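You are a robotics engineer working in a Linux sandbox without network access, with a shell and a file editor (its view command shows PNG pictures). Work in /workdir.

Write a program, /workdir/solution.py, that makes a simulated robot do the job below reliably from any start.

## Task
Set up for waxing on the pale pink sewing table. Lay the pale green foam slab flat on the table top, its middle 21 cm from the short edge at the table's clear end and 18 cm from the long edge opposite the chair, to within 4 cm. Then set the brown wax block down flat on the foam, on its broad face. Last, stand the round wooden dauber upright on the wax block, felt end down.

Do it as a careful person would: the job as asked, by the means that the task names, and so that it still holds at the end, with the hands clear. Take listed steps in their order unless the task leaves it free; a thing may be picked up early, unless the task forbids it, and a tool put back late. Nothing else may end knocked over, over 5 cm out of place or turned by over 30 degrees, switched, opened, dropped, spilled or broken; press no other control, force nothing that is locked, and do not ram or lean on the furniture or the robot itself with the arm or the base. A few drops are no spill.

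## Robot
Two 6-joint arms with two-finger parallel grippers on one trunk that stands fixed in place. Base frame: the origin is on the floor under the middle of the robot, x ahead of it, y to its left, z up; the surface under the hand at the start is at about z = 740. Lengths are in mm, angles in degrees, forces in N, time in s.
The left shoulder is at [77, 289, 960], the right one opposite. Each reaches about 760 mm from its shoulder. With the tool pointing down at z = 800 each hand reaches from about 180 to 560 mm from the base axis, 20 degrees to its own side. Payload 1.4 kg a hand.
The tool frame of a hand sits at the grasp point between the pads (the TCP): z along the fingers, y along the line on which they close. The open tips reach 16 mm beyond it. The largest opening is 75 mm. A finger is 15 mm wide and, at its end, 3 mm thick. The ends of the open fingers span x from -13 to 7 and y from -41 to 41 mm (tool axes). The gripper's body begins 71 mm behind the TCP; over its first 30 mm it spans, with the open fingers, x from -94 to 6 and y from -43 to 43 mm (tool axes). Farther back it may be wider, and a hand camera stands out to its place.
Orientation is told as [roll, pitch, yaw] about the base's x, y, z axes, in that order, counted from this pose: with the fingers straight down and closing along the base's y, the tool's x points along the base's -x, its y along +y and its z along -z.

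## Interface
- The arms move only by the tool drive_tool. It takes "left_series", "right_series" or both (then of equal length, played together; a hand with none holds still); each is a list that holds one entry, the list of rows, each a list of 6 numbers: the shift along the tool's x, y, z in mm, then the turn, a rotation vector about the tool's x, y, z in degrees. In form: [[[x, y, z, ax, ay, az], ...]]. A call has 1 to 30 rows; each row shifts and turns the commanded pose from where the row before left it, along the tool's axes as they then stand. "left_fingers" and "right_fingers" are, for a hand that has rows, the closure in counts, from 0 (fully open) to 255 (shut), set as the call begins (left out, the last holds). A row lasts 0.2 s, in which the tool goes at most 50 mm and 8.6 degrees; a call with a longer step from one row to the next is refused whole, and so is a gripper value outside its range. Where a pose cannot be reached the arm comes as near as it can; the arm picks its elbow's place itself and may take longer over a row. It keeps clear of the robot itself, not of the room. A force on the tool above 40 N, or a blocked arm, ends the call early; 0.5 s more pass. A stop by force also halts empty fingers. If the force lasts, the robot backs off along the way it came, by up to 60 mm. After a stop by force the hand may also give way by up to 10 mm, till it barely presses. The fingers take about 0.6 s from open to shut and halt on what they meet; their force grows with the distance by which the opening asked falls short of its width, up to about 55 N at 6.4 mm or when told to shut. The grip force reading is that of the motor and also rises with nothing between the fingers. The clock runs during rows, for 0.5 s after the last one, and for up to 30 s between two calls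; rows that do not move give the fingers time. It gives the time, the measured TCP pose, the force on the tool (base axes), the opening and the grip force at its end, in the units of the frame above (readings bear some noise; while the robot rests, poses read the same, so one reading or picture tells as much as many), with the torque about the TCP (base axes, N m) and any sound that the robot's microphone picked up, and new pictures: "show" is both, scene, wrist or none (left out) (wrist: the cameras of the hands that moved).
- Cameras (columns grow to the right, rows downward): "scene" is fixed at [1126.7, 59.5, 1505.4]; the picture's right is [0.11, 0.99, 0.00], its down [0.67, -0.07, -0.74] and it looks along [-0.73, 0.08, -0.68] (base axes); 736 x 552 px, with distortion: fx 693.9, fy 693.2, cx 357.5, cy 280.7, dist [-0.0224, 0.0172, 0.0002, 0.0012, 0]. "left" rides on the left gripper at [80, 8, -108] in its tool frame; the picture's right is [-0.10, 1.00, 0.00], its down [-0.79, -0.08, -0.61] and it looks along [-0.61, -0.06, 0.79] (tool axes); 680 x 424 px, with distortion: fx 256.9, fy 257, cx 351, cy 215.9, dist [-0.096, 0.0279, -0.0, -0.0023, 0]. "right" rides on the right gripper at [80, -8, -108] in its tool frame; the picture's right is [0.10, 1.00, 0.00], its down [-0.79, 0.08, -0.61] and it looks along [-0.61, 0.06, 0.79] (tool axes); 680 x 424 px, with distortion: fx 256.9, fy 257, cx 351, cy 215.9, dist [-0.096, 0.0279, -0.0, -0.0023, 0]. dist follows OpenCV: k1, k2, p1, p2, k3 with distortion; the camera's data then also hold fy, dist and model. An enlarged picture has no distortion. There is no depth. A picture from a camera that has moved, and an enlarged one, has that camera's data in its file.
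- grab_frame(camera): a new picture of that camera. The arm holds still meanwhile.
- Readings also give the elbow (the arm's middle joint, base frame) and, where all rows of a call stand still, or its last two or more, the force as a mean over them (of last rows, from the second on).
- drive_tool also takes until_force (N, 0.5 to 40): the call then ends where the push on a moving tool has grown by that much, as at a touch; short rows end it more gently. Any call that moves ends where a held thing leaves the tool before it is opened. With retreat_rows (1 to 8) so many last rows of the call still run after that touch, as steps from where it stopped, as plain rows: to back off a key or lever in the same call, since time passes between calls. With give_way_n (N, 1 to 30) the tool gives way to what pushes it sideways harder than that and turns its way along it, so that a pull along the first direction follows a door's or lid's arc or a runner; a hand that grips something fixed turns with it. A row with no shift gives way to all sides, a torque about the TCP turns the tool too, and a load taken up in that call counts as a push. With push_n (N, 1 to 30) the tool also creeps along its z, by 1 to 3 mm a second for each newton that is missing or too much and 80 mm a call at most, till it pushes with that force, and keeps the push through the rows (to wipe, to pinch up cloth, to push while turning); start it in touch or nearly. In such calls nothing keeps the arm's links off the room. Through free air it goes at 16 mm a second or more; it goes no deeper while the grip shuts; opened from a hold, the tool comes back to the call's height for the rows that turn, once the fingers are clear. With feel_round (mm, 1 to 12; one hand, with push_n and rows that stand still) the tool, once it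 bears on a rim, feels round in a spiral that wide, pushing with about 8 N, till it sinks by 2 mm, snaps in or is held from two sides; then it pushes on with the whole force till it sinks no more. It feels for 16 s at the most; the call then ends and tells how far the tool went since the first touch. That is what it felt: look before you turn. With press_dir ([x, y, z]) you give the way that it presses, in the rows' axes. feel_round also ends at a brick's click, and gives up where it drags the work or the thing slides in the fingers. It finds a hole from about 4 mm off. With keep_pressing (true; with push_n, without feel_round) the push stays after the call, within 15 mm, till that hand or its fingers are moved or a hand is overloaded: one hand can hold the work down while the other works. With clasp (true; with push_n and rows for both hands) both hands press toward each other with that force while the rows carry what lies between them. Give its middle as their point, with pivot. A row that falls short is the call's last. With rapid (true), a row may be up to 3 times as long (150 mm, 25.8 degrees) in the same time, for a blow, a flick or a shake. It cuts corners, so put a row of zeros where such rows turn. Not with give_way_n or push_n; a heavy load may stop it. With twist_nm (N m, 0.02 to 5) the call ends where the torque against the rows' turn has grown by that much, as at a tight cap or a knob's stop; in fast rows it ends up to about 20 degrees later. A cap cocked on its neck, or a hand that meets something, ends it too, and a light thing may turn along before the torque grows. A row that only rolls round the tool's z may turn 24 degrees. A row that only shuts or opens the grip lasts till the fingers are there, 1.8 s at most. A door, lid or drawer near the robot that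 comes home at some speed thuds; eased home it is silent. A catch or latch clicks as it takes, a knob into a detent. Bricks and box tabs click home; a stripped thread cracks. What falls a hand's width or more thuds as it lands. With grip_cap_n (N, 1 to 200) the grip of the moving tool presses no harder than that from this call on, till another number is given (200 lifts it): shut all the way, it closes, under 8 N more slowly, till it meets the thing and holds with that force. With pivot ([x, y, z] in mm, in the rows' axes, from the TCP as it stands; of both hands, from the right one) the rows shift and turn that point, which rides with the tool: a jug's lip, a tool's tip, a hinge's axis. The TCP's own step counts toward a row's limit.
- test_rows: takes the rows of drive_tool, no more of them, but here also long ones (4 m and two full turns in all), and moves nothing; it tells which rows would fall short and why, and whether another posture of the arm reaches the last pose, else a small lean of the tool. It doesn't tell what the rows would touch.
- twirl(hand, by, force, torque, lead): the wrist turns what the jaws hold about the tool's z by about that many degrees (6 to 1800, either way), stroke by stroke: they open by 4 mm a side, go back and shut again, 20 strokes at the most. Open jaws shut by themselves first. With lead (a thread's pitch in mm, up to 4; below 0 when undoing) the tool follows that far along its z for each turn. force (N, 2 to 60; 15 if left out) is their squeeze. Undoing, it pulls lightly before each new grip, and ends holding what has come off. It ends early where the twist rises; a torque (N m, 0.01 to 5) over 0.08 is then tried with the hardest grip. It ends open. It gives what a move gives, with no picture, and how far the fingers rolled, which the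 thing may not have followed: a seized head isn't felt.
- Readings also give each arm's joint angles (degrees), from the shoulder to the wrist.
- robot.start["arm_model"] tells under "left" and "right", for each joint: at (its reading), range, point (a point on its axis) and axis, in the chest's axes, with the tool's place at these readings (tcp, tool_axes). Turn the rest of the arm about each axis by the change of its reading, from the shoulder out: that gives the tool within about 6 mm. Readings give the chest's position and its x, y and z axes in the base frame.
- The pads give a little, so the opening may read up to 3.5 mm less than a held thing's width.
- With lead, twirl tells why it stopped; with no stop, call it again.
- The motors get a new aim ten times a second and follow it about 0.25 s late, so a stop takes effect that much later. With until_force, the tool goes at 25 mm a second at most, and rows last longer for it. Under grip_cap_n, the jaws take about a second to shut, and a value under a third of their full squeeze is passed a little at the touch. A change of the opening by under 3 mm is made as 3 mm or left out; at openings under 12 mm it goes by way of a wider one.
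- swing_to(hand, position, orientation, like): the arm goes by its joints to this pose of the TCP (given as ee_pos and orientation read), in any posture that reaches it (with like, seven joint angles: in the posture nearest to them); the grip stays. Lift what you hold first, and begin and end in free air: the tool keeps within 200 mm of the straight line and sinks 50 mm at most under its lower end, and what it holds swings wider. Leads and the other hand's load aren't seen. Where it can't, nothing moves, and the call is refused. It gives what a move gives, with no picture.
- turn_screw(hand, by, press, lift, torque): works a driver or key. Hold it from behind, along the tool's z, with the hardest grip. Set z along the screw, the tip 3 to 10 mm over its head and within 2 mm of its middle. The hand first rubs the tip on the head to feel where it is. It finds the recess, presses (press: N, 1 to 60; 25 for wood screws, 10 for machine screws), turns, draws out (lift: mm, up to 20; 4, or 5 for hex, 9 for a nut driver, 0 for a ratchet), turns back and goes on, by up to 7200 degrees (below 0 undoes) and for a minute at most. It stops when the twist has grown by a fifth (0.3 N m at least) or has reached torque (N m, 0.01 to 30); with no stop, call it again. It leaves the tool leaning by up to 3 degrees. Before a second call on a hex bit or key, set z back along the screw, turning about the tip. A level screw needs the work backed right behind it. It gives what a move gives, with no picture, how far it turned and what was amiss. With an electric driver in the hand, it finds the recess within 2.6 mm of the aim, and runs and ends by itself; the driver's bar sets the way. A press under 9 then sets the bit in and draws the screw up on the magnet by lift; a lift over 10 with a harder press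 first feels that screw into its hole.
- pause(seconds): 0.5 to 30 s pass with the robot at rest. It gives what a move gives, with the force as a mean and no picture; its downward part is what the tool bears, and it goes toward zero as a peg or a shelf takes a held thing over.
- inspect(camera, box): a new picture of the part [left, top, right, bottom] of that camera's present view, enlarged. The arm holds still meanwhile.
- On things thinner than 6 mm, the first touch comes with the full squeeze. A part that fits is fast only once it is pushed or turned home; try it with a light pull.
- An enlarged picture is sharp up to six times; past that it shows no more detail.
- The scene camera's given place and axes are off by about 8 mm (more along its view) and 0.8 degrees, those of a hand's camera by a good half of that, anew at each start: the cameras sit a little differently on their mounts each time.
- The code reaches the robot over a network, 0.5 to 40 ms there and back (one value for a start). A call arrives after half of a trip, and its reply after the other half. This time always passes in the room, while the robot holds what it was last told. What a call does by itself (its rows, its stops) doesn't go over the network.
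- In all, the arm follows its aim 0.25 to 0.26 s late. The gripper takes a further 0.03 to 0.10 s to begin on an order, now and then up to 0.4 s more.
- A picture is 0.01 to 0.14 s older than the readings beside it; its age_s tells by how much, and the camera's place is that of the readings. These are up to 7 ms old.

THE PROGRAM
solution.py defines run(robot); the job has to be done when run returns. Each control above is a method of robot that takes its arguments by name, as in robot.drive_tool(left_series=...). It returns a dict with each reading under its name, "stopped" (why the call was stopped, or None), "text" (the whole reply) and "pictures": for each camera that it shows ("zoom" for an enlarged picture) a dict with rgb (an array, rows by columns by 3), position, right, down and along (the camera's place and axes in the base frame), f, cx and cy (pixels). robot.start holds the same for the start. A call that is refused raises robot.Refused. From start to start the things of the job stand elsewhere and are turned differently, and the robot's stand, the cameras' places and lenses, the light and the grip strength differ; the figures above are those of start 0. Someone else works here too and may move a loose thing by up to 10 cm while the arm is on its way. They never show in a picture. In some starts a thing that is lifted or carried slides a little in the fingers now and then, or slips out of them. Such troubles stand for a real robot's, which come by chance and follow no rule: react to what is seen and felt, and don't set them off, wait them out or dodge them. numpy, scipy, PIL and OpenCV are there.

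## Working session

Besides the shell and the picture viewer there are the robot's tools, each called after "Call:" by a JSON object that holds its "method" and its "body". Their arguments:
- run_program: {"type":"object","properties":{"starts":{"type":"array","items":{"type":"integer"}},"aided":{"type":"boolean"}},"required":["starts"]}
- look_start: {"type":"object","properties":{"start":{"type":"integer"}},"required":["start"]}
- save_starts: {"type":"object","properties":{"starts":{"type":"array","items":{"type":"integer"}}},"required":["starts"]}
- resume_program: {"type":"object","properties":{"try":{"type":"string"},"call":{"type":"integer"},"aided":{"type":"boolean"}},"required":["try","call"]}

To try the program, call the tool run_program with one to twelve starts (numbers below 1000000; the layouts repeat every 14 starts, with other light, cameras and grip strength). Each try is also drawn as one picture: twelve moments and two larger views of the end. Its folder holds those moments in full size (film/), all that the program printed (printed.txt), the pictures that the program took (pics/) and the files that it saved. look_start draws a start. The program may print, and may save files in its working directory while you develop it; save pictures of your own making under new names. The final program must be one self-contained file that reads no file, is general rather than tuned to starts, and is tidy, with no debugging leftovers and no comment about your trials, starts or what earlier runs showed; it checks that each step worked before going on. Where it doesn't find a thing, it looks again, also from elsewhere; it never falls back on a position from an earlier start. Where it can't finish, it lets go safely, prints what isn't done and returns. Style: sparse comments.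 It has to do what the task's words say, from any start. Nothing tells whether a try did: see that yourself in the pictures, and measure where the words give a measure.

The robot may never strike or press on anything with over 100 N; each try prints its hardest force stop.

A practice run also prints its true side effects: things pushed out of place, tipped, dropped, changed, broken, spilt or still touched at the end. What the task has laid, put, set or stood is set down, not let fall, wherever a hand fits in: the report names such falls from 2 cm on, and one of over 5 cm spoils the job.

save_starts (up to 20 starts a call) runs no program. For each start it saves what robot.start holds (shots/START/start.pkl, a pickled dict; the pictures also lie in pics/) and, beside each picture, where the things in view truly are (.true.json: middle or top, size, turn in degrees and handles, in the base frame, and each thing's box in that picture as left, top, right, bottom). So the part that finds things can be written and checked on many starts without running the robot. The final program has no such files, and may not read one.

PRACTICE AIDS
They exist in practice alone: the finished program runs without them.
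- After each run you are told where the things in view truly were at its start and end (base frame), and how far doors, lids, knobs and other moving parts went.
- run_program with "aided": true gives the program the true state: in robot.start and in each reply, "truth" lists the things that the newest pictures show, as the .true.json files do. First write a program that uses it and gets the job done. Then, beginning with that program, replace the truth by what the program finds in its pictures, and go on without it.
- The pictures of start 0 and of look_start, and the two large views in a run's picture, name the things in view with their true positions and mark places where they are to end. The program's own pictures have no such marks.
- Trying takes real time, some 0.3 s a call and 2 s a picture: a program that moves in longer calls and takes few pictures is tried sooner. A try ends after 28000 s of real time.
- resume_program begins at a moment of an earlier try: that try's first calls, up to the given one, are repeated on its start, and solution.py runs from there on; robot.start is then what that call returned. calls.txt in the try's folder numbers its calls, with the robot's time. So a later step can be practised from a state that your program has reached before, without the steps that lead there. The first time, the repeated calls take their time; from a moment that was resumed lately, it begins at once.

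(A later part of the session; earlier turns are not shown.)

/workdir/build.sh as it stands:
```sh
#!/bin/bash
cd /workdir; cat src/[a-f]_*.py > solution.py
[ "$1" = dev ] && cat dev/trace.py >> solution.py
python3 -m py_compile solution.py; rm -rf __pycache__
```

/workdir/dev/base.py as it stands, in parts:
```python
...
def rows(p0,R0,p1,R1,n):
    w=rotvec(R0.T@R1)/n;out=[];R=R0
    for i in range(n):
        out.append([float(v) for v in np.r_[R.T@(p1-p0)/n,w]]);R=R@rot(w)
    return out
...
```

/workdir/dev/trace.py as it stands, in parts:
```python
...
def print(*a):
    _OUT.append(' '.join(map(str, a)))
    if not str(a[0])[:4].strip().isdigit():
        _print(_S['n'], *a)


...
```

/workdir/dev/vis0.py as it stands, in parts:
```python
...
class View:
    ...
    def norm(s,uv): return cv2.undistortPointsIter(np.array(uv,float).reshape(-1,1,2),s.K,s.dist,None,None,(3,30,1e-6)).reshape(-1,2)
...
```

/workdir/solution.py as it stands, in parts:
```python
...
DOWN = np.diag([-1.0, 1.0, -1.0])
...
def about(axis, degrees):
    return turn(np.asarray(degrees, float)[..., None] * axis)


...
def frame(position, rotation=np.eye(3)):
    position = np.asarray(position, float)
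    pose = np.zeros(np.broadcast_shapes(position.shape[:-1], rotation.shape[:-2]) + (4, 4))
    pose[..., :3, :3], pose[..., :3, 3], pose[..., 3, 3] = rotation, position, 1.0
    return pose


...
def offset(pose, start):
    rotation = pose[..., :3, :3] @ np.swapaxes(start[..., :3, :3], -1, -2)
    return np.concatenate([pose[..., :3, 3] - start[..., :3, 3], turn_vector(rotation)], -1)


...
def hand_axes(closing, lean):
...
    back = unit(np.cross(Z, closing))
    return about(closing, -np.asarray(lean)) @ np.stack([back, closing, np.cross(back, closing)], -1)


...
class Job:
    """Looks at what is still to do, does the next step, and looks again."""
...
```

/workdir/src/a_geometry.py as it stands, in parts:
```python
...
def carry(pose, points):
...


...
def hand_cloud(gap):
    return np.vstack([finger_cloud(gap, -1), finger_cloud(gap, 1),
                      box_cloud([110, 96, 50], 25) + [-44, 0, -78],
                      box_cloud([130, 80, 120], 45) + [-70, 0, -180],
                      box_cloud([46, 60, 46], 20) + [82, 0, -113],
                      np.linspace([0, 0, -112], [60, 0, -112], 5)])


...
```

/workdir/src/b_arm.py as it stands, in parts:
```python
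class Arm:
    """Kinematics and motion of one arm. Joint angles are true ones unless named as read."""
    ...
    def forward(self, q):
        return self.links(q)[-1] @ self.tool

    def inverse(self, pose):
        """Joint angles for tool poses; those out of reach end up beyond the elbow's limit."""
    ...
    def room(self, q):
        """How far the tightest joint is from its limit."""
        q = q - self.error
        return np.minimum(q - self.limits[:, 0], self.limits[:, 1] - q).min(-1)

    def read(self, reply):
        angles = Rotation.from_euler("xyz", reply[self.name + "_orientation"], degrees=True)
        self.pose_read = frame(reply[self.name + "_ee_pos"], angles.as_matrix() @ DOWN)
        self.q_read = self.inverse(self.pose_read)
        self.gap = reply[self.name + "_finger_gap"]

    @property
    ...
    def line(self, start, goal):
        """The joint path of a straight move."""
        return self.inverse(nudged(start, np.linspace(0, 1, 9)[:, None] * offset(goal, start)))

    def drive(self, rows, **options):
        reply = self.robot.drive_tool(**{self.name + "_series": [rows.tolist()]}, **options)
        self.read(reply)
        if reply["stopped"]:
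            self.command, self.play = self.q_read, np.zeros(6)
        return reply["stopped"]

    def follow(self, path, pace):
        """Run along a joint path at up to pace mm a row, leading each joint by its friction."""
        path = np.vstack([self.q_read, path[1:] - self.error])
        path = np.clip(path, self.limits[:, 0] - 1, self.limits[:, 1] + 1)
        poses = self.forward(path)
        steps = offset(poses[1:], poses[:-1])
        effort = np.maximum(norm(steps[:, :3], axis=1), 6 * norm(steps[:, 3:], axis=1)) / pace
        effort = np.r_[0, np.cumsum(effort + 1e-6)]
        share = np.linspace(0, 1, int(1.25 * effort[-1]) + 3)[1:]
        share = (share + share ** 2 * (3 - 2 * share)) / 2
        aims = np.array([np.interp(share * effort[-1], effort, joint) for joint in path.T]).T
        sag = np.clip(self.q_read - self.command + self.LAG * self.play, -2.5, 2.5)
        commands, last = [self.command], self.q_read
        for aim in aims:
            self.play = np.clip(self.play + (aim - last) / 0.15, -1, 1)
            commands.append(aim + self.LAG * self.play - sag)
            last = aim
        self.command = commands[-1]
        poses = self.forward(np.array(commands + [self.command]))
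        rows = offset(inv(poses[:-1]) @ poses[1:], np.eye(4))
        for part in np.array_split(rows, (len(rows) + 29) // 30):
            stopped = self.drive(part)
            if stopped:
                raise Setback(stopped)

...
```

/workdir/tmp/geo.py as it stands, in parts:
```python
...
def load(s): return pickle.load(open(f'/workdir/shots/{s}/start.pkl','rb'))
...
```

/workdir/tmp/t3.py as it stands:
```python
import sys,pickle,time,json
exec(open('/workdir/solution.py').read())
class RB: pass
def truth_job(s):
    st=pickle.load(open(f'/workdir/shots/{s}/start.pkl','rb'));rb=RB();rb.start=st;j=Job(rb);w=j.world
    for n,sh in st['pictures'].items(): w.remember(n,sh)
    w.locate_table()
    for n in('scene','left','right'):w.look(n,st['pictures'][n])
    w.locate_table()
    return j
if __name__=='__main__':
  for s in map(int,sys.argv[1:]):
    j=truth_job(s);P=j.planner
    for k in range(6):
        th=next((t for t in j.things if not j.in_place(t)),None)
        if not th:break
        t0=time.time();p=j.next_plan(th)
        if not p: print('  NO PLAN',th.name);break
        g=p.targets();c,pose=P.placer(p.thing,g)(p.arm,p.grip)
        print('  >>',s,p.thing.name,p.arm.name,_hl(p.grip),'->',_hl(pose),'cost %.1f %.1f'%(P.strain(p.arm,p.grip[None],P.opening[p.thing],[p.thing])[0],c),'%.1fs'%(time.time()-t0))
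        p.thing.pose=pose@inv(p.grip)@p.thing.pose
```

```bash
cd /workdir; grep -n "fingers\|^V" runs/010_start11/trace.txt | cut -c1-120; python3 - <<'E'
import pickle
for run in ('010_start11','010_start9'):
    try:
        L=pickle.load(open(f'runs/{run}/log.pkl','rb'));print(run,[(i,e[1].get('camera','')[0]) for i,e in enumerate(L) if e[0]=='grab_frame'])
    except Exception as e: print(run,e)
E
ls runs/010_start11/pics | grep png | tr '\n' ' '
```

```text
010_start11 [Errno 2] No such file or directory: 'runs/010_start11/log.pkl'
010_start9 [(3, 'r'), (5, 'r'), (8, 'l'), (10, 'l'), (11, 's'), (13, 'l'), (15, 'l'), (16, 's'), (20, 's'), (22, 'l'), (27, 'l'), (30, 'l'), (31, 's'), (32, 's'), (34, 'l'), (36, 'l'), (37, 's'), (40, 'l'), (44, 's'), (46, 'l'), (51, 'l'), (54, 'l'), (55, 's'), (56, 's'), (58, 'l'), (60, 'l'), (61, 's'), (63, 'l'), (66, 's'), (68, 'l'), (72, 'l'), (75, 'l'), (76, 's'), (77, 's'), (79, 'l'), (81, 'l'), (82, 's'), (84, 'l'), (87, 's'), (91, 'l'), (92, 's'), (94, 'l'), (96, 'l'), (97, 's'), (99, 'l'), (102, 's'), (104, 'l'), (109, 'l'), (112, 'l'), (113, 's'), (114, 's'), (116, 'l'), (118, 'l'), (119, 's'), (121, 'l'), (124, 's'), (126, 'l'), (131, 'l'), (134, 'l'), (135, 's'), (136, 's'), (138, 'l'), (140, 'l'), (141, 's'), (143, 'l'), (146, 's'), (148, 'l'), (153, 'l'), (156, 'l'), (157, 's'), (158, 's'), (160, 'l'), (162, 'l'), (163, 's'), (167, 'l'), (172, 's'), (175, 'l'), (176, 's'), (178, 'l'), (180, 'l'), (181, 's'), (185, 'l'), (190, 's'), (193, 'l'), (194, 's'), (196, 'l'), (198, 'l'), (199, 's'), (202, 'l'), (205, 's'), (207, 'l'), (212, 'l'), (215, 'l'), (216, 's')]
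000_left.png 000_right.png 000_scene.png 004_right.png 007_right.png 011_left.png 013_left.png 014_scene.png 016_left.png 018_left.png 019_scene.png 025_scene.png 027_left.png 033_left.png 036_left.png 037_scene.png 038_scene.png 040_left.png 042_left.png 043_scene.png 045_left.png 049_scene.png 051_left.png 058_left.png 062_left.png 063_scene.png 064_scene.png 066_left.png 069_left.png 070_scene.png 073_left.png 078_scene.png 080_left.png 086_left.png 090_left.png 091_scene.png 092_scene.png 094_left.png 096_left.png 097_scene.png 101_left.png 106_scene.png 108_left.png 114_left.png 118_left.png 119_scene.png 120_scene.png 122_left.png 124_left.png 125_scene.png 127_left.png 133_scene.png 135_left.png 140_left.png 143_left.png 144_scene.png 145_scene.png 147_left.png 149_left.png 150_scene.png 152_left.png 156_scene.png 158_left.png 164_left.png 167_left.png 168_scene.png 169_scene.png 171_left.png 173_left.png 174_scene.png 178_left.png grep: runs/010_start11/trace.txt: No such file or directory
```

View /workdir/runs/010_start11/film.png

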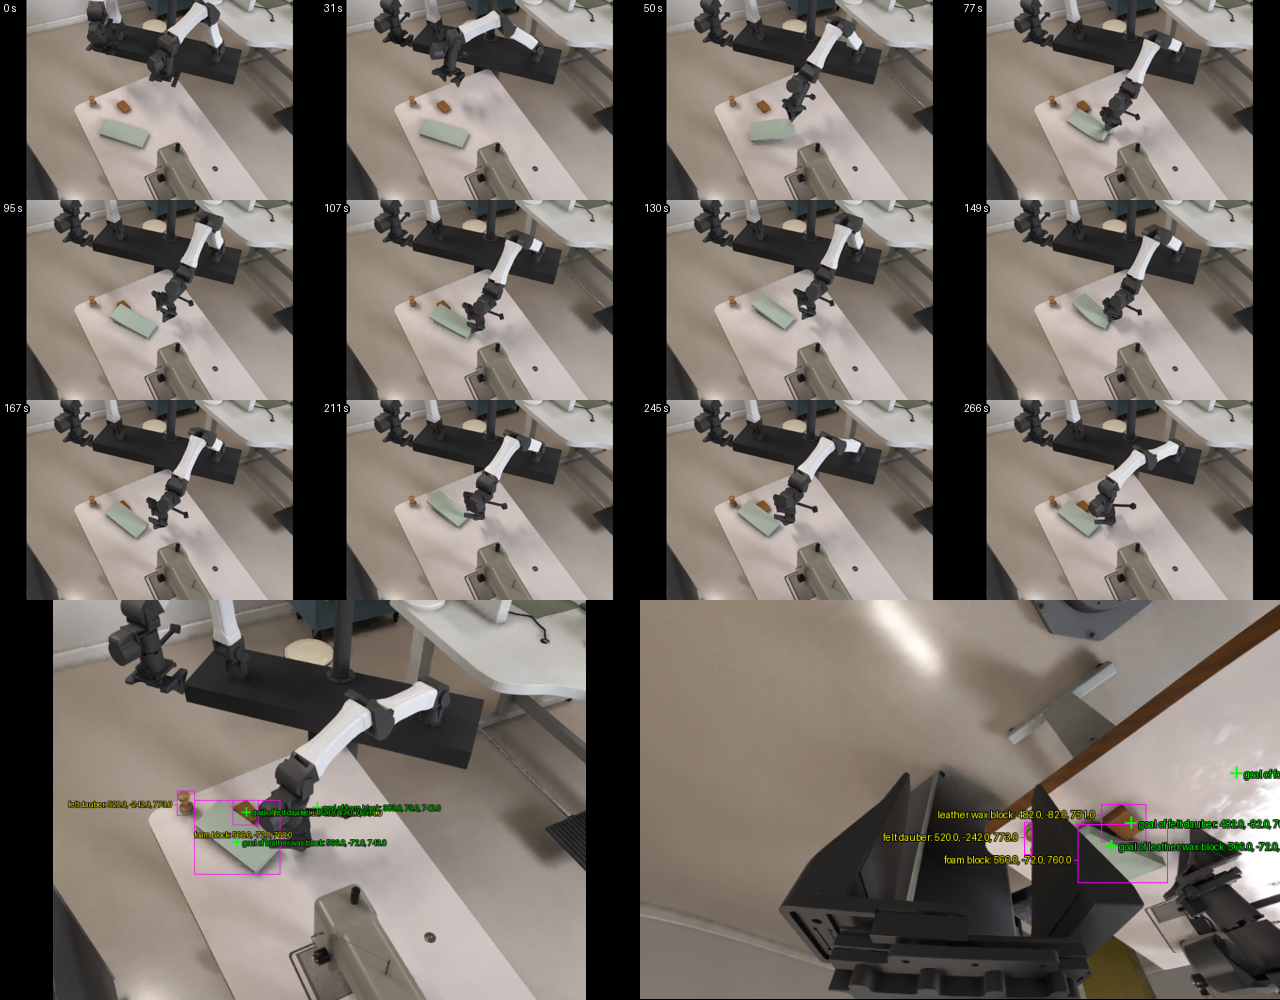

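```bash
cd /workdir; cat > tmp/ed.py <<'E'
def sub(p,*pairs):
    p='/workdir/'+p;s=open(p).read()
    for a,b in zip(pairs[::2],pairs[1::2]):
        assert s.count(a)==1,(p,a,s.count(a))
        s=s.replace(a,b)
    open(p,'w').write(s)
E
cd tmp; python3 - <<'E'
from ed import sub
sub('src/b_arm.py',
"""        if reply["stopped"]:
            self.command""","""        if reply["stopped"] or abs(self.q_read - self.command).max() > 4 and last:
            self.command""",
"def drive(self, rows, **options):","def drive(self, rows, last=True, **options):",
"sag = np.clip(self.q_read - self.command + self.LAG * self.play, -2.5, 2.5)","sag = self.q_read - self.command + self.LAG * self.play",
"""        for part in np.array_split(rows, (len(rows) + 29) // 30):
            stopped = self.drive(part)
""","""        for first in range(0, len(rows), 30):
            stopped = self.drive(rows[first:first + 30], first + 30 >= len(rows))
""",
"""        self.gap = reply[self.name + "_finger_gap"]
""","""        self.gap, self.squeeze = reply[self.name + "_finger_gap"], reply[self.name + "_grip_force"]
""")
E
cd ..; cat > dev/e6.py <<'E'


def run(robot):
    j=Job(robot);rng=np.random.default_rng(1);arm=j.arms['left'];out=[]
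    o=j.arms['right'];o.follow(o.line(o.pose,frame([300,-381,960],DOWN)),40)
    arm.follow(arm.line(arm.pose,frame([420,150,900],DOWN)),40)
    while len(out)<350:
        p=frame([rng.uniform(230,440),rng.uniform(-80,330),rng.uniform(760,920)],hand_axes(about(Z,rng.uniform(-110,90))@Y,rng.uniform(-20,50)))
        q=arm.inverse(p)
        if arm.room(q)<3: continue
        c=arm.forward(np.linspace(arm.command,q,2));row=offset(inv(c[:-1])@c[1:],np.eye(4))
        r=robot.test_rows(left_series=[row.tolist()]);out.append((p,q,r['text']))
    _pk.dump(out,open('probe.pkl','wb'))
E
./build.sh dev; cat dev/e6.py >> solution.py
```

```text
(no output)
```

Call:
{"method": "run_program", "body": {"starts": [0], "aided": true}}

```text
start 0: the program ran to its end; ended at 7 s after 352 calls; force stops 0; side effects: none; picture: runs/011_start0/film.png
truly, at the start (base frame, mm): foam block middle [673.0, -43.0, 751.0]; second sewing table top top [523.0, 226.0, 740.0], turned -135.0 degrees; leather wax block middle [313.0, -39.0, 751.0], turned -144.0 degrees; felt dauber middle [545.0, -159.0, 773.0], turned 63.0 degrees
truly, at the end (base frame, mm): foam block middle [673.0, -43.0, 751.0]; second sewing table top top [523.0, 226.0, 740.0], turned -135.0 degrees; leather wax block middle [313.0, -39.0, 751.0], turned -144.0 degrees; felt dauber middle [545.0, -159.0, 773.0], turned 63.0 degrees
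```

```bash
cd /workdir/tmp; python3 - <<'E'
from t3 import *
import re,collections
out=pickle.load(open('/workdir/runs/011_start0/probe.pkl','rb'))
print(collections.Counter(re.sub(r'[\d.]+','#',t)[:150] for p,q,t in out).most_common(6))
rb=RB();rb.start=pickle.load(open('/workdir/shots/0/start.pkl','rb'));a=Arm(rb,'left')
R=[]
for p,q,t in out:
    c=carry(p,hand_cloud(75));bad='body' in t or 'itself' in t or 'other' in t
    R.append([bad,'short' in t,c[:,0].min(),norm(c-a.points[1],axis=1).min(),norm(c[:,:2]-a.points[0,:2],axis=1).min(),*q,*carry(p,[82,0,-113])[0]])
R=np.array(R)
import builtins
builtins.print(R[R[:,0]>0][np.argsort(-R[R[:,0]>0][:,2])][:30]);builtins.print(R[:,:2].sum(0))
builtins.print(R[R[:,1]==0][np.argsort(R[R[:,1]==0][:,2])][:14])
E
```

```text
0 [('every row is in reach', 335), ("left hand would fall short: row # (row #: the arm would meet the robot's body; short by # mm and # degrees; no clear posture reaches the last pose fro", 15)]
[[  1.    1.  147.2  88.6 105.2  10.5  -4.1 166.7  -2.4  50.5 -60.6 202.9 325.1 812.1]
 [  1.    1.  146.4 278.9 268.6  54.6  31.4 113.6  36.3 115.5  93.1 189.1 -37.7 842.2]
 [  1.    1.  141.6 100.4  81.7   6.2  -3.6 162.4 -12.9  94.8   7.  174.8 276.5 840. ]
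 [  1.    1.  132.9 161.3 142.6  43.7   6.5 143.4  27.4  84.3 -65.2 263.7 255.3 899.4]
 [  1.    1.  118.7 111.3 103.3  22.7  -7.1 156.7  22.5 113.8  71.2 161.3 162.7 865.7]
 [  1.    1.  117.4 337.3 318.2  62.9  40.3 100.6  37.4 116.   86.  157.6 -86.7 831.7]
 [  1.    1.  115.7 340.7 320.4  62.5  39.1 101.   35.4 113.6  79.  153.6 -78.8 841.2]
 [  1.    1.  114.   87.5  91.9   8.5  -6.7 162.1   5.7 108.4  42.8 156.7 220.4 850.7]
 [  1.    1.  114.   89.1 100.9  22.4 -14.1 163.1  10.1 123.7  55.5 158.  198.1 846.8]
 [  1.    1.  113.8 218.1 201.1  55.9  23.6 137.7  12.9 130.2  81.  156.3  49.7 792.9]
 [  1.    1.  101.7 180.  169.4  49.7  13.3 142.2   8.2 107.5  45.9 132.7 105.4 848. ]
 [  1.    1.   93.8 288.2 275.1  66.6  25.8 117.7  27.4 127.6  75.3 131.6 -25.8 843. ]
 [  1.    1.   92.  110.5 102.   35.4   4.  157.9   0.  105.5  39.3 125.5 176.7 839.1]
 [  1.    1.   91.7  90.1  49.5  25.6  -0.5 163.2  -5.4  96.9  16.1 125.9 236.9 839.9]
 [  1.    1.   68.7 208.7 210.2  70.2  23.8 141.2 -17.5 124.2  41.4 110.3  45.  790.4]]
[15. 15.]
[[  0.    0.   64.1 255.5 256.8  70.7  15.1 119.   35.3 126.4  72.6  99.   -8.5 895. ]
 [  0.    0.   81.1 299.3 306.4  73.1  24.2  99.7  50.1 138.1  82.  125.4 -65.5 910.4]
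 [  0.    0.   85.6  64.2  39.5 -13.5 -29.9 166.8  11.5  74.2 -23.9 124.3 350.9 871.6]
 [  0.    0.  108.7 185.6 192.2  47.2  -2.9 120.9  50.4 106.8  54.5 142.6  89.1 995.3]
 [  0.    0.  109.2 145.7 156.1  55.6   3.8 128.3  26.5  94.4  11.2 151.5 130.4 938. ]
 [  0.    0.  109.2 221.2 226.8  59.9  20.6 119.9  45.3 120.6 101.3 152.7 -17.7 871.5]
 [  0.    0.  111.1  58.4  52.8   6.  -35.5 159.7  16.8  92.5   3.  144.6 286.6 908.1]
 [  0.    0.  111.7  77.9  53.4  17.8 -10.2 159.4  12.1  81.2 -24.3 153.8 315.2 875.4]
 [  0.    0.  113.1 111.2 126.6  52.3  -4.9 129.9  70.3 129.6 113.2 157.5  83.8 936.2]
 [  0.    0.  115.7 115.2 122.4  28.  -14.4 136.8  42.8 104.4  43.3 152.8 171.  969.1]
 [  0.    0.  115.8 115.2 122.9  43.4  -7.  128.9  37.8  96.4  16.8 155.6 168.2 978.7]
 [  0.    0.  121.5 166.2 182.   39.9  -5.  129.9  43.5 109.7  58.7 160.3 107.4 961.3]
 [  0.    0.  124.9 222.9 221.5  47.3  15.  122.9  38.  101.2  69.9 161.7  33.8 921. ]
 [  0.    0.  125.1  76.9  90.3  -3.2 -16.8 149.5  34.4 101.2  40.3 166.6 236.2 930.4]]
```

```bash
cd /workdir; ls; ls src dev tmp runs | head -150; wc -l src/*.py; cat build.sh
```

```text
build.sh
dev
pics
runs
shots
solution.py
src
start0
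tmp
dev:
base.py
e1.py
e2.py
e3.py
e4.py
e5.py
e6.py
trace.py
vis0.py

runs:
002_start12
003_start2
004_start2
005_start0
005_start1
005_start10
005_start13
005_start4
005_start5
006_start6
008_start1
008_start4
009_start0
009_start10
009_start11
009_start12
009_start2
009_start3
009_start4
009_start5
009_start6
009_start7
009_start8
009_start9
010_start11
010_start9
011_start0

src:
a_geometry.py
b_arm.py
c_vision.py
d_world.py
e_plan.py
f_job.py

tmp:
a.png
b.png
cal1.pkl
cal1.py
cal2.py
cal3.pkl
cal3.py
cal4.py
crop.py
dbg.py
ed.py
fric.py
geo.py
kin.py
mont.py
pics.py
s0.png
s1.png
s2.png
shapes.pkl
sheet.py
t1.py
t2.py
t3.py
tab.py
tips.py
  128 src/a_geometry.py
  127 src/b_arm.py
  337 src/c_vision.py
  249 src/d_world.py
  164 src/e_plan.py
  259 src/f_job.py
 1264 total
#!/bin/bash
cd /workdir; cat src/[a-f]_*.py > solution.py
[ "$1" = dev ] && cat dev/trace.py >> solution.py
python3 -m py_compile solution.py; rm -rf __pycache__
```

```bash
cd /workdir; cat src/a_geometry.py src/b_arm.py
```

```text
"""Set up for waxing: foam slab on its spot, wax block on the foam, dauber on the wax.

Lengths are in mm, angles in degrees; a pose is a 4 x 4 matrix.
"""
from collections import Counter, namedtuple
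from itertools import product

import cv2
import numpy as np
from numpy.linalg import inv, norm
from scipy.linalg import block_diag
from scipy.ndimage import map_coordinates
from scipy.spatial.transform import Rotation

X, Y, Z = np.eye(3)
DOWN = np.diag([-1.0, 1.0, -1.0])
TOP = 740.0
FROM_SHORT_EDGE, FROM_BACK_EDGE = 210.0, 180.0
OPEN = 75.0

# The table's clear end in the table's own frame: back edge (opposite the chair), short edge,
# chair-side edge. The sewing machine stands on the other end.
OUTLINE = np.array([[900.0, 0.0], [0.0, 0.0], [68.0, -610.0], [900.0, -534.0]])
MACHINE_MIDDLE, MACHINE_SIZE = np.array([860.0, -305.0, 145.0]), np.array([500.0, 140.0, 290.0])


class Setback(Exception):
    """A step did not go as planned; the job looks again and goes on from what it sees."""


def unit(v):
    return v / np.maximum(norm(v, axis=-1, keepdims=True), 1e-9)


def turn(vector):
    vector = np.asarray(vector, float)
    matrix = Rotation.from_rotvec(vector.reshape(-1, 3), degrees=True).as_matrix()
    return matrix.reshape(vector.shape + (3,))


def about(axis, degrees):
    return turn(np.asarray(degrees, float)[..., None] * axis)


def turn_vector(matrix):
    vector = Rotation.from_matrix(matrix.reshape(-1, 3, 3)).as_rotvec(degrees=True)
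    return vector.reshape(matrix.shape[:-1])


def aligning(a, b):
    """The least turn that takes direction a to direction b."""
    axis = np.cross(a, b)
    degrees = np.degrees(np.arctan2(norm(axis, axis=-1), (a * b).sum(-1)))
    return about(unit(axis + [1e-8, 0, 0]), degrees)


def frame(position, rotation=np.eye(3)):
    position = np.asarray(position, float)
    pose = np.zeros(np.broadcast_shapes(position.shape[:-1], rotation.shape[:-2]) + (4, 4))
    pose[..., :3, :3], pose[..., :3, 3], pose[..., 3, 3] = rotation, position, 1.0
    return pose


def carry(pose, points):
    return np.atleast_2d(points) @ np.swapaxes(pose[..., :3, :3], -1, -2) + pose[..., None, :3, 3]


def nudged(pose, step):
    return frame(pose[..., :3, 3] + step[..., :3], turn(step[..., 3:]) @ pose[..., :3, :3])


def shifted(pose, shift):
    return frame(pose[..., :3, 3] + shift, pose[..., :3, :3])


def offset(pose, start):
    rotation = pose[..., :3, :3] @ np.swapaxes(start[..., :3, :3], -1, -2)
    return np.concatenate([pose[..., :3, 3] - start[..., :3, 3], turn_vector(rotation)], -1)


def grid(*axes):
    return np.array(list(product(*axes)), float)


def box_distance(points, pose, size):
    beyond = np.abs((points - pose[:3, 3]) @ pose[:3, :3]) - np.asarray(size) / 2
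    return norm(np.maximum(beyond, 0), axis=-1) + np.minimum(beyond.max(-1), 0)


def box_cloud(size, step):
    points = grid(*[np.linspace(-s / 2, s / 2, int(s / step) + 2) for s in size])
    return points[box_distance(points, np.eye(4), size) > -0.1]


def rounded_box(size, radius):
    fan = unit(grid(*[(0, 1)] * 3)[1:])
    octant = np.asarray(size) / 2 - radius + radius * fan
    return (grid(*[(-1, 1)] * 3)[:, None] * octant).reshape(-1, 3)


def lathe(*rings):
    around = about(Z, np.arange(0, 360, 15)) @ X
    return np.vstack([radius * around + height * Z for radius, height in rings])


def finger_cloud(gap, side):
    heights = np.arange(16.0, -57.0, -8.0)
    tails = np.interp(-heights, [-16, -2, 21, 32, 38], [-4, -21, -48, -72, -92])
    return np.array([[x, side * (gap / 2 + y), z]
                     for z, tail in zip(heights, tails)
                     for x in np.linspace(tail, 6, int((6 - tail) / 14) + 2)
                     for y in np.array([0, 0.5, 1]) * (3 + 0.5 * (16 - z))])


def hand_cloud(gap):
    return np.vstack([finger_cloud(gap, -1), finger_cloud(gap, 1),
                      box_cloud([110, 96, 50], 25) + [-44, 0, -78],
                      box_cloud([130, 80, 120], 45) + [-70, 0, -180],
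                      box_cloud([46, 60, 46], 20) + [82, 0, -113],
                      np.linspace([0, 0, -112], [60, 0, -112], 5)])


def hand_axes(closing, lean):
    """Tool axes that close along a direction, the fingers leaning away from the hand's camera."""
    back = unit(np.cross(Z, closing))
    return about(closing, -np.asarray(lean)) @ np.stack([back, closing, np.cross(back, closing)], -1)


class Arm:
    """Kinematics and motion of one arm. Joint angles are true ones unless named as read."""

    LAG = np.array([0.15, 0.65, 0.5, 0.35, 0.2, 0.35])
    REFERENCE = np.array([0.0, 0.0, 90.0, 0.0, 90.0, 0.0])

    def __init__(self, robot, name):
        self.robot, self.name = robot, name
        start = robot.start
        model = start["arm_model"][name]
        moving = norm(model["axis"], axis=1) > 0.5
        chest = np.array(start["chest position"])
        self.limits = np.array(model["range"])[moving]
        self.limits[2, 0] = 20.0
        self.zero = np.array(model["at"])[moving]
        self.axes = unit(np.array(model["axis"])[moving])
        self.points = np.array(model["point"])[moving] + chest
        self.tool = frame(model["tcp"] + chest, turn(turn_vector(np.array(model["tool_axes"]).T)))
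        links = self.links(self.REFERENCE)
        self.axes = np.round([link[:3, :3] @ a for link, a in zip(links, self.axes)])
        self.points = np.array([carry(link, p)[0] for link, p in zip(links, self.points)])
        self.tool, self.zero = links[-1] @ self.tool, self.REFERENCE
        self.error = np.zeros(6)
        self.play = np.zeros(6)
        self.read(start)
        self.command = self.q_read
        self.mount = inv(self.pose_read) @ camera_pose(start["pictures"][name])

    def links(self, q):
        pose, links = np.eye(4), []
        for i, (axis, point) in enumerate(zip(self.axes, self.points)):
            rotation = about(axis, q[..., i] - self.zero[i])
            pose = pose @ frame(point - rotation @ point, rotation)
            links.append(pose)
        return links

    def forward(self, q):
        return self.links(q)[-1] @ self.tool

    def inverse(self, pose):
        """Joint angles for tool poses; those out of reach end up beyond the elbow's limit."""
        base, shoulder, elbow, wrist, swivel, roll = self.points
        hub = np.array([swivel[0], swivel[1], roll[2]])
        motion = pose.reshape(-1, 4, 4) @ inv(self.tool)
        goal = carry(motion, hub)[:, 0] - base
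        heading = np.degrees(np.arctan2(goal[:, 1], goal[:, 0]))
        planar = Rotation.from_matrix(about(Z, -heading) @ motion[:, :3, :3])
        pitch, swing, spin = planar.as_euler("YZX", degrees=True).T
        foot, upper, fore, hand = np.diff([base, shoulder, elbow, wrist, hub], axis=0) @ [1, 0, 1j]
        span = norm(goal[:, :2], axis=1) + 1j * goal[:, 2] - foot
        span -= hand * np.exp(-1j * np.radians(pitch))
        cosine = (abs(span) ** 2 - abs(upper) ** 2 - abs(fore) ** 2) / (2 * abs(upper * fore))
        bend = np.arccos(np.clip(cosine, -1, 1)) - np.angle(upper / fore)
        lift = np.degrees(np.angle((upper + fore * np.exp(-1j * bend)) / span))
        bend = np.degrees(bend)
        q = np.stack([heading, lift, bend, pitch - lift - bend, swing, spin], -1)
        return (self.zero + q * self.axes.sum(1)).reshape(pose.shape[:-2] + (6,))

    def room(self, q):
        """How far the tightest joint is from its limit."""
        q = q - self.error
        return np.minimum(q - self.limits[:, 0], self.limits[:, 1] - q).min(-1)

    def read(self, reply):
        angles = Rotation.from_euler("xyz", reply[self.name + "_orientation"], degrees=True)
        self.pose_read = frame(reply[self.name + "_ee_pos"], angles.as_matrix() @ DOWN)
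        self.q_read = self.inverse(self.pose_read)
        self.gap, self.squeeze = reply[self.name + "_finger_gap"], reply[self.name + "_grip_force"]

    @property
    def q(self):
        return self.q_read + self.error

    @property
    def pose(self):
        return self.forward(self.q)

    def line(self, start, goal):
        """The joint path of a straight move."""
        return self.inverse(nudged(start, np.linspace(0, 1, 9)[:, None] * offset(goal, start)))

    def drive(self, rows, last=True, **options):
        reply = self.robot.drive_tool(**{self.name + "_series": [rows.tolist()]}, **options)
        self.read(reply)
        if reply["stopped"] or abs(self.q_read - self.command).max() > 4 and last:
            self.command, self.play = self.q_read, np.zeros(6)
        return reply["stopped"]

    def follow(self, path, pace):
        """Run along a joint path at up to pace mm a row, leading each joint by its friction."""
        path = np.vstack([self.q_read, path[1:] - self.error])
        path = np.clip(path, self.limits[:, 0] - 1, self.limits[:, 1] + 1)
        poses = self.forward(path)
        steps = offset(poses[1:], poses[:-1])
        effort = np.maximum(norm(steps[:, :3], axis=1), 6 * norm(steps[:, 3:], axis=1)) / pace
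        effort = np.r_[0, np.cumsum(effort + 1e-6)]
        share = np.linspace(0, 1, int(1.25 * effort[-1]) + 3)[1:]
        share = (share + share ** 2 * (3 - 2 * share)) / 2
        aims = np.array([np.interp(share * effort[-1], effort, joint) for joint in path.T]).T
        sag = self.q_read - self.command + self.LAG * self.play
        commands, last = [self.command], self.q_read
        for aim in aims:
            self.play = np.clip(self.play + (aim - last) / 0.15, -1, 1)
            commands.append(aim + self.LAG * self.play - sag)
            last = aim
        self.command = commands[-1]
        poses = self.forward(np.array(commands + [self.command]))
        rows = offset(inv(poses[:-1]) @ poses[1:], np.eye(4))
        for first in range(0, len(rows), 30):
            stopped = self.drive(rows[first:first + 30], first + 30 >= len(rows))
            if stopped:
                raise Setback(stopped)

    def reach(self, goal, pace=12.0, within=2.0, tries=3):
        """Move straight to a pose and trim what is left; returns the distance that remains."""
        for _ in range(tries):
            self.follow(self.line(self.pose, goal), pace)
            miss = norm(offset(goal, self.pose)[:3])
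            if miss < within:
                break
        return miss

    def fingers(self, gap, force=200):
        counts = int(round(255 * (1 - gap / OPEN)))
        return self.drive(np.zeros((6, 6)), grip_cap_n=force, **{self.name + "_fingers": counts})
```

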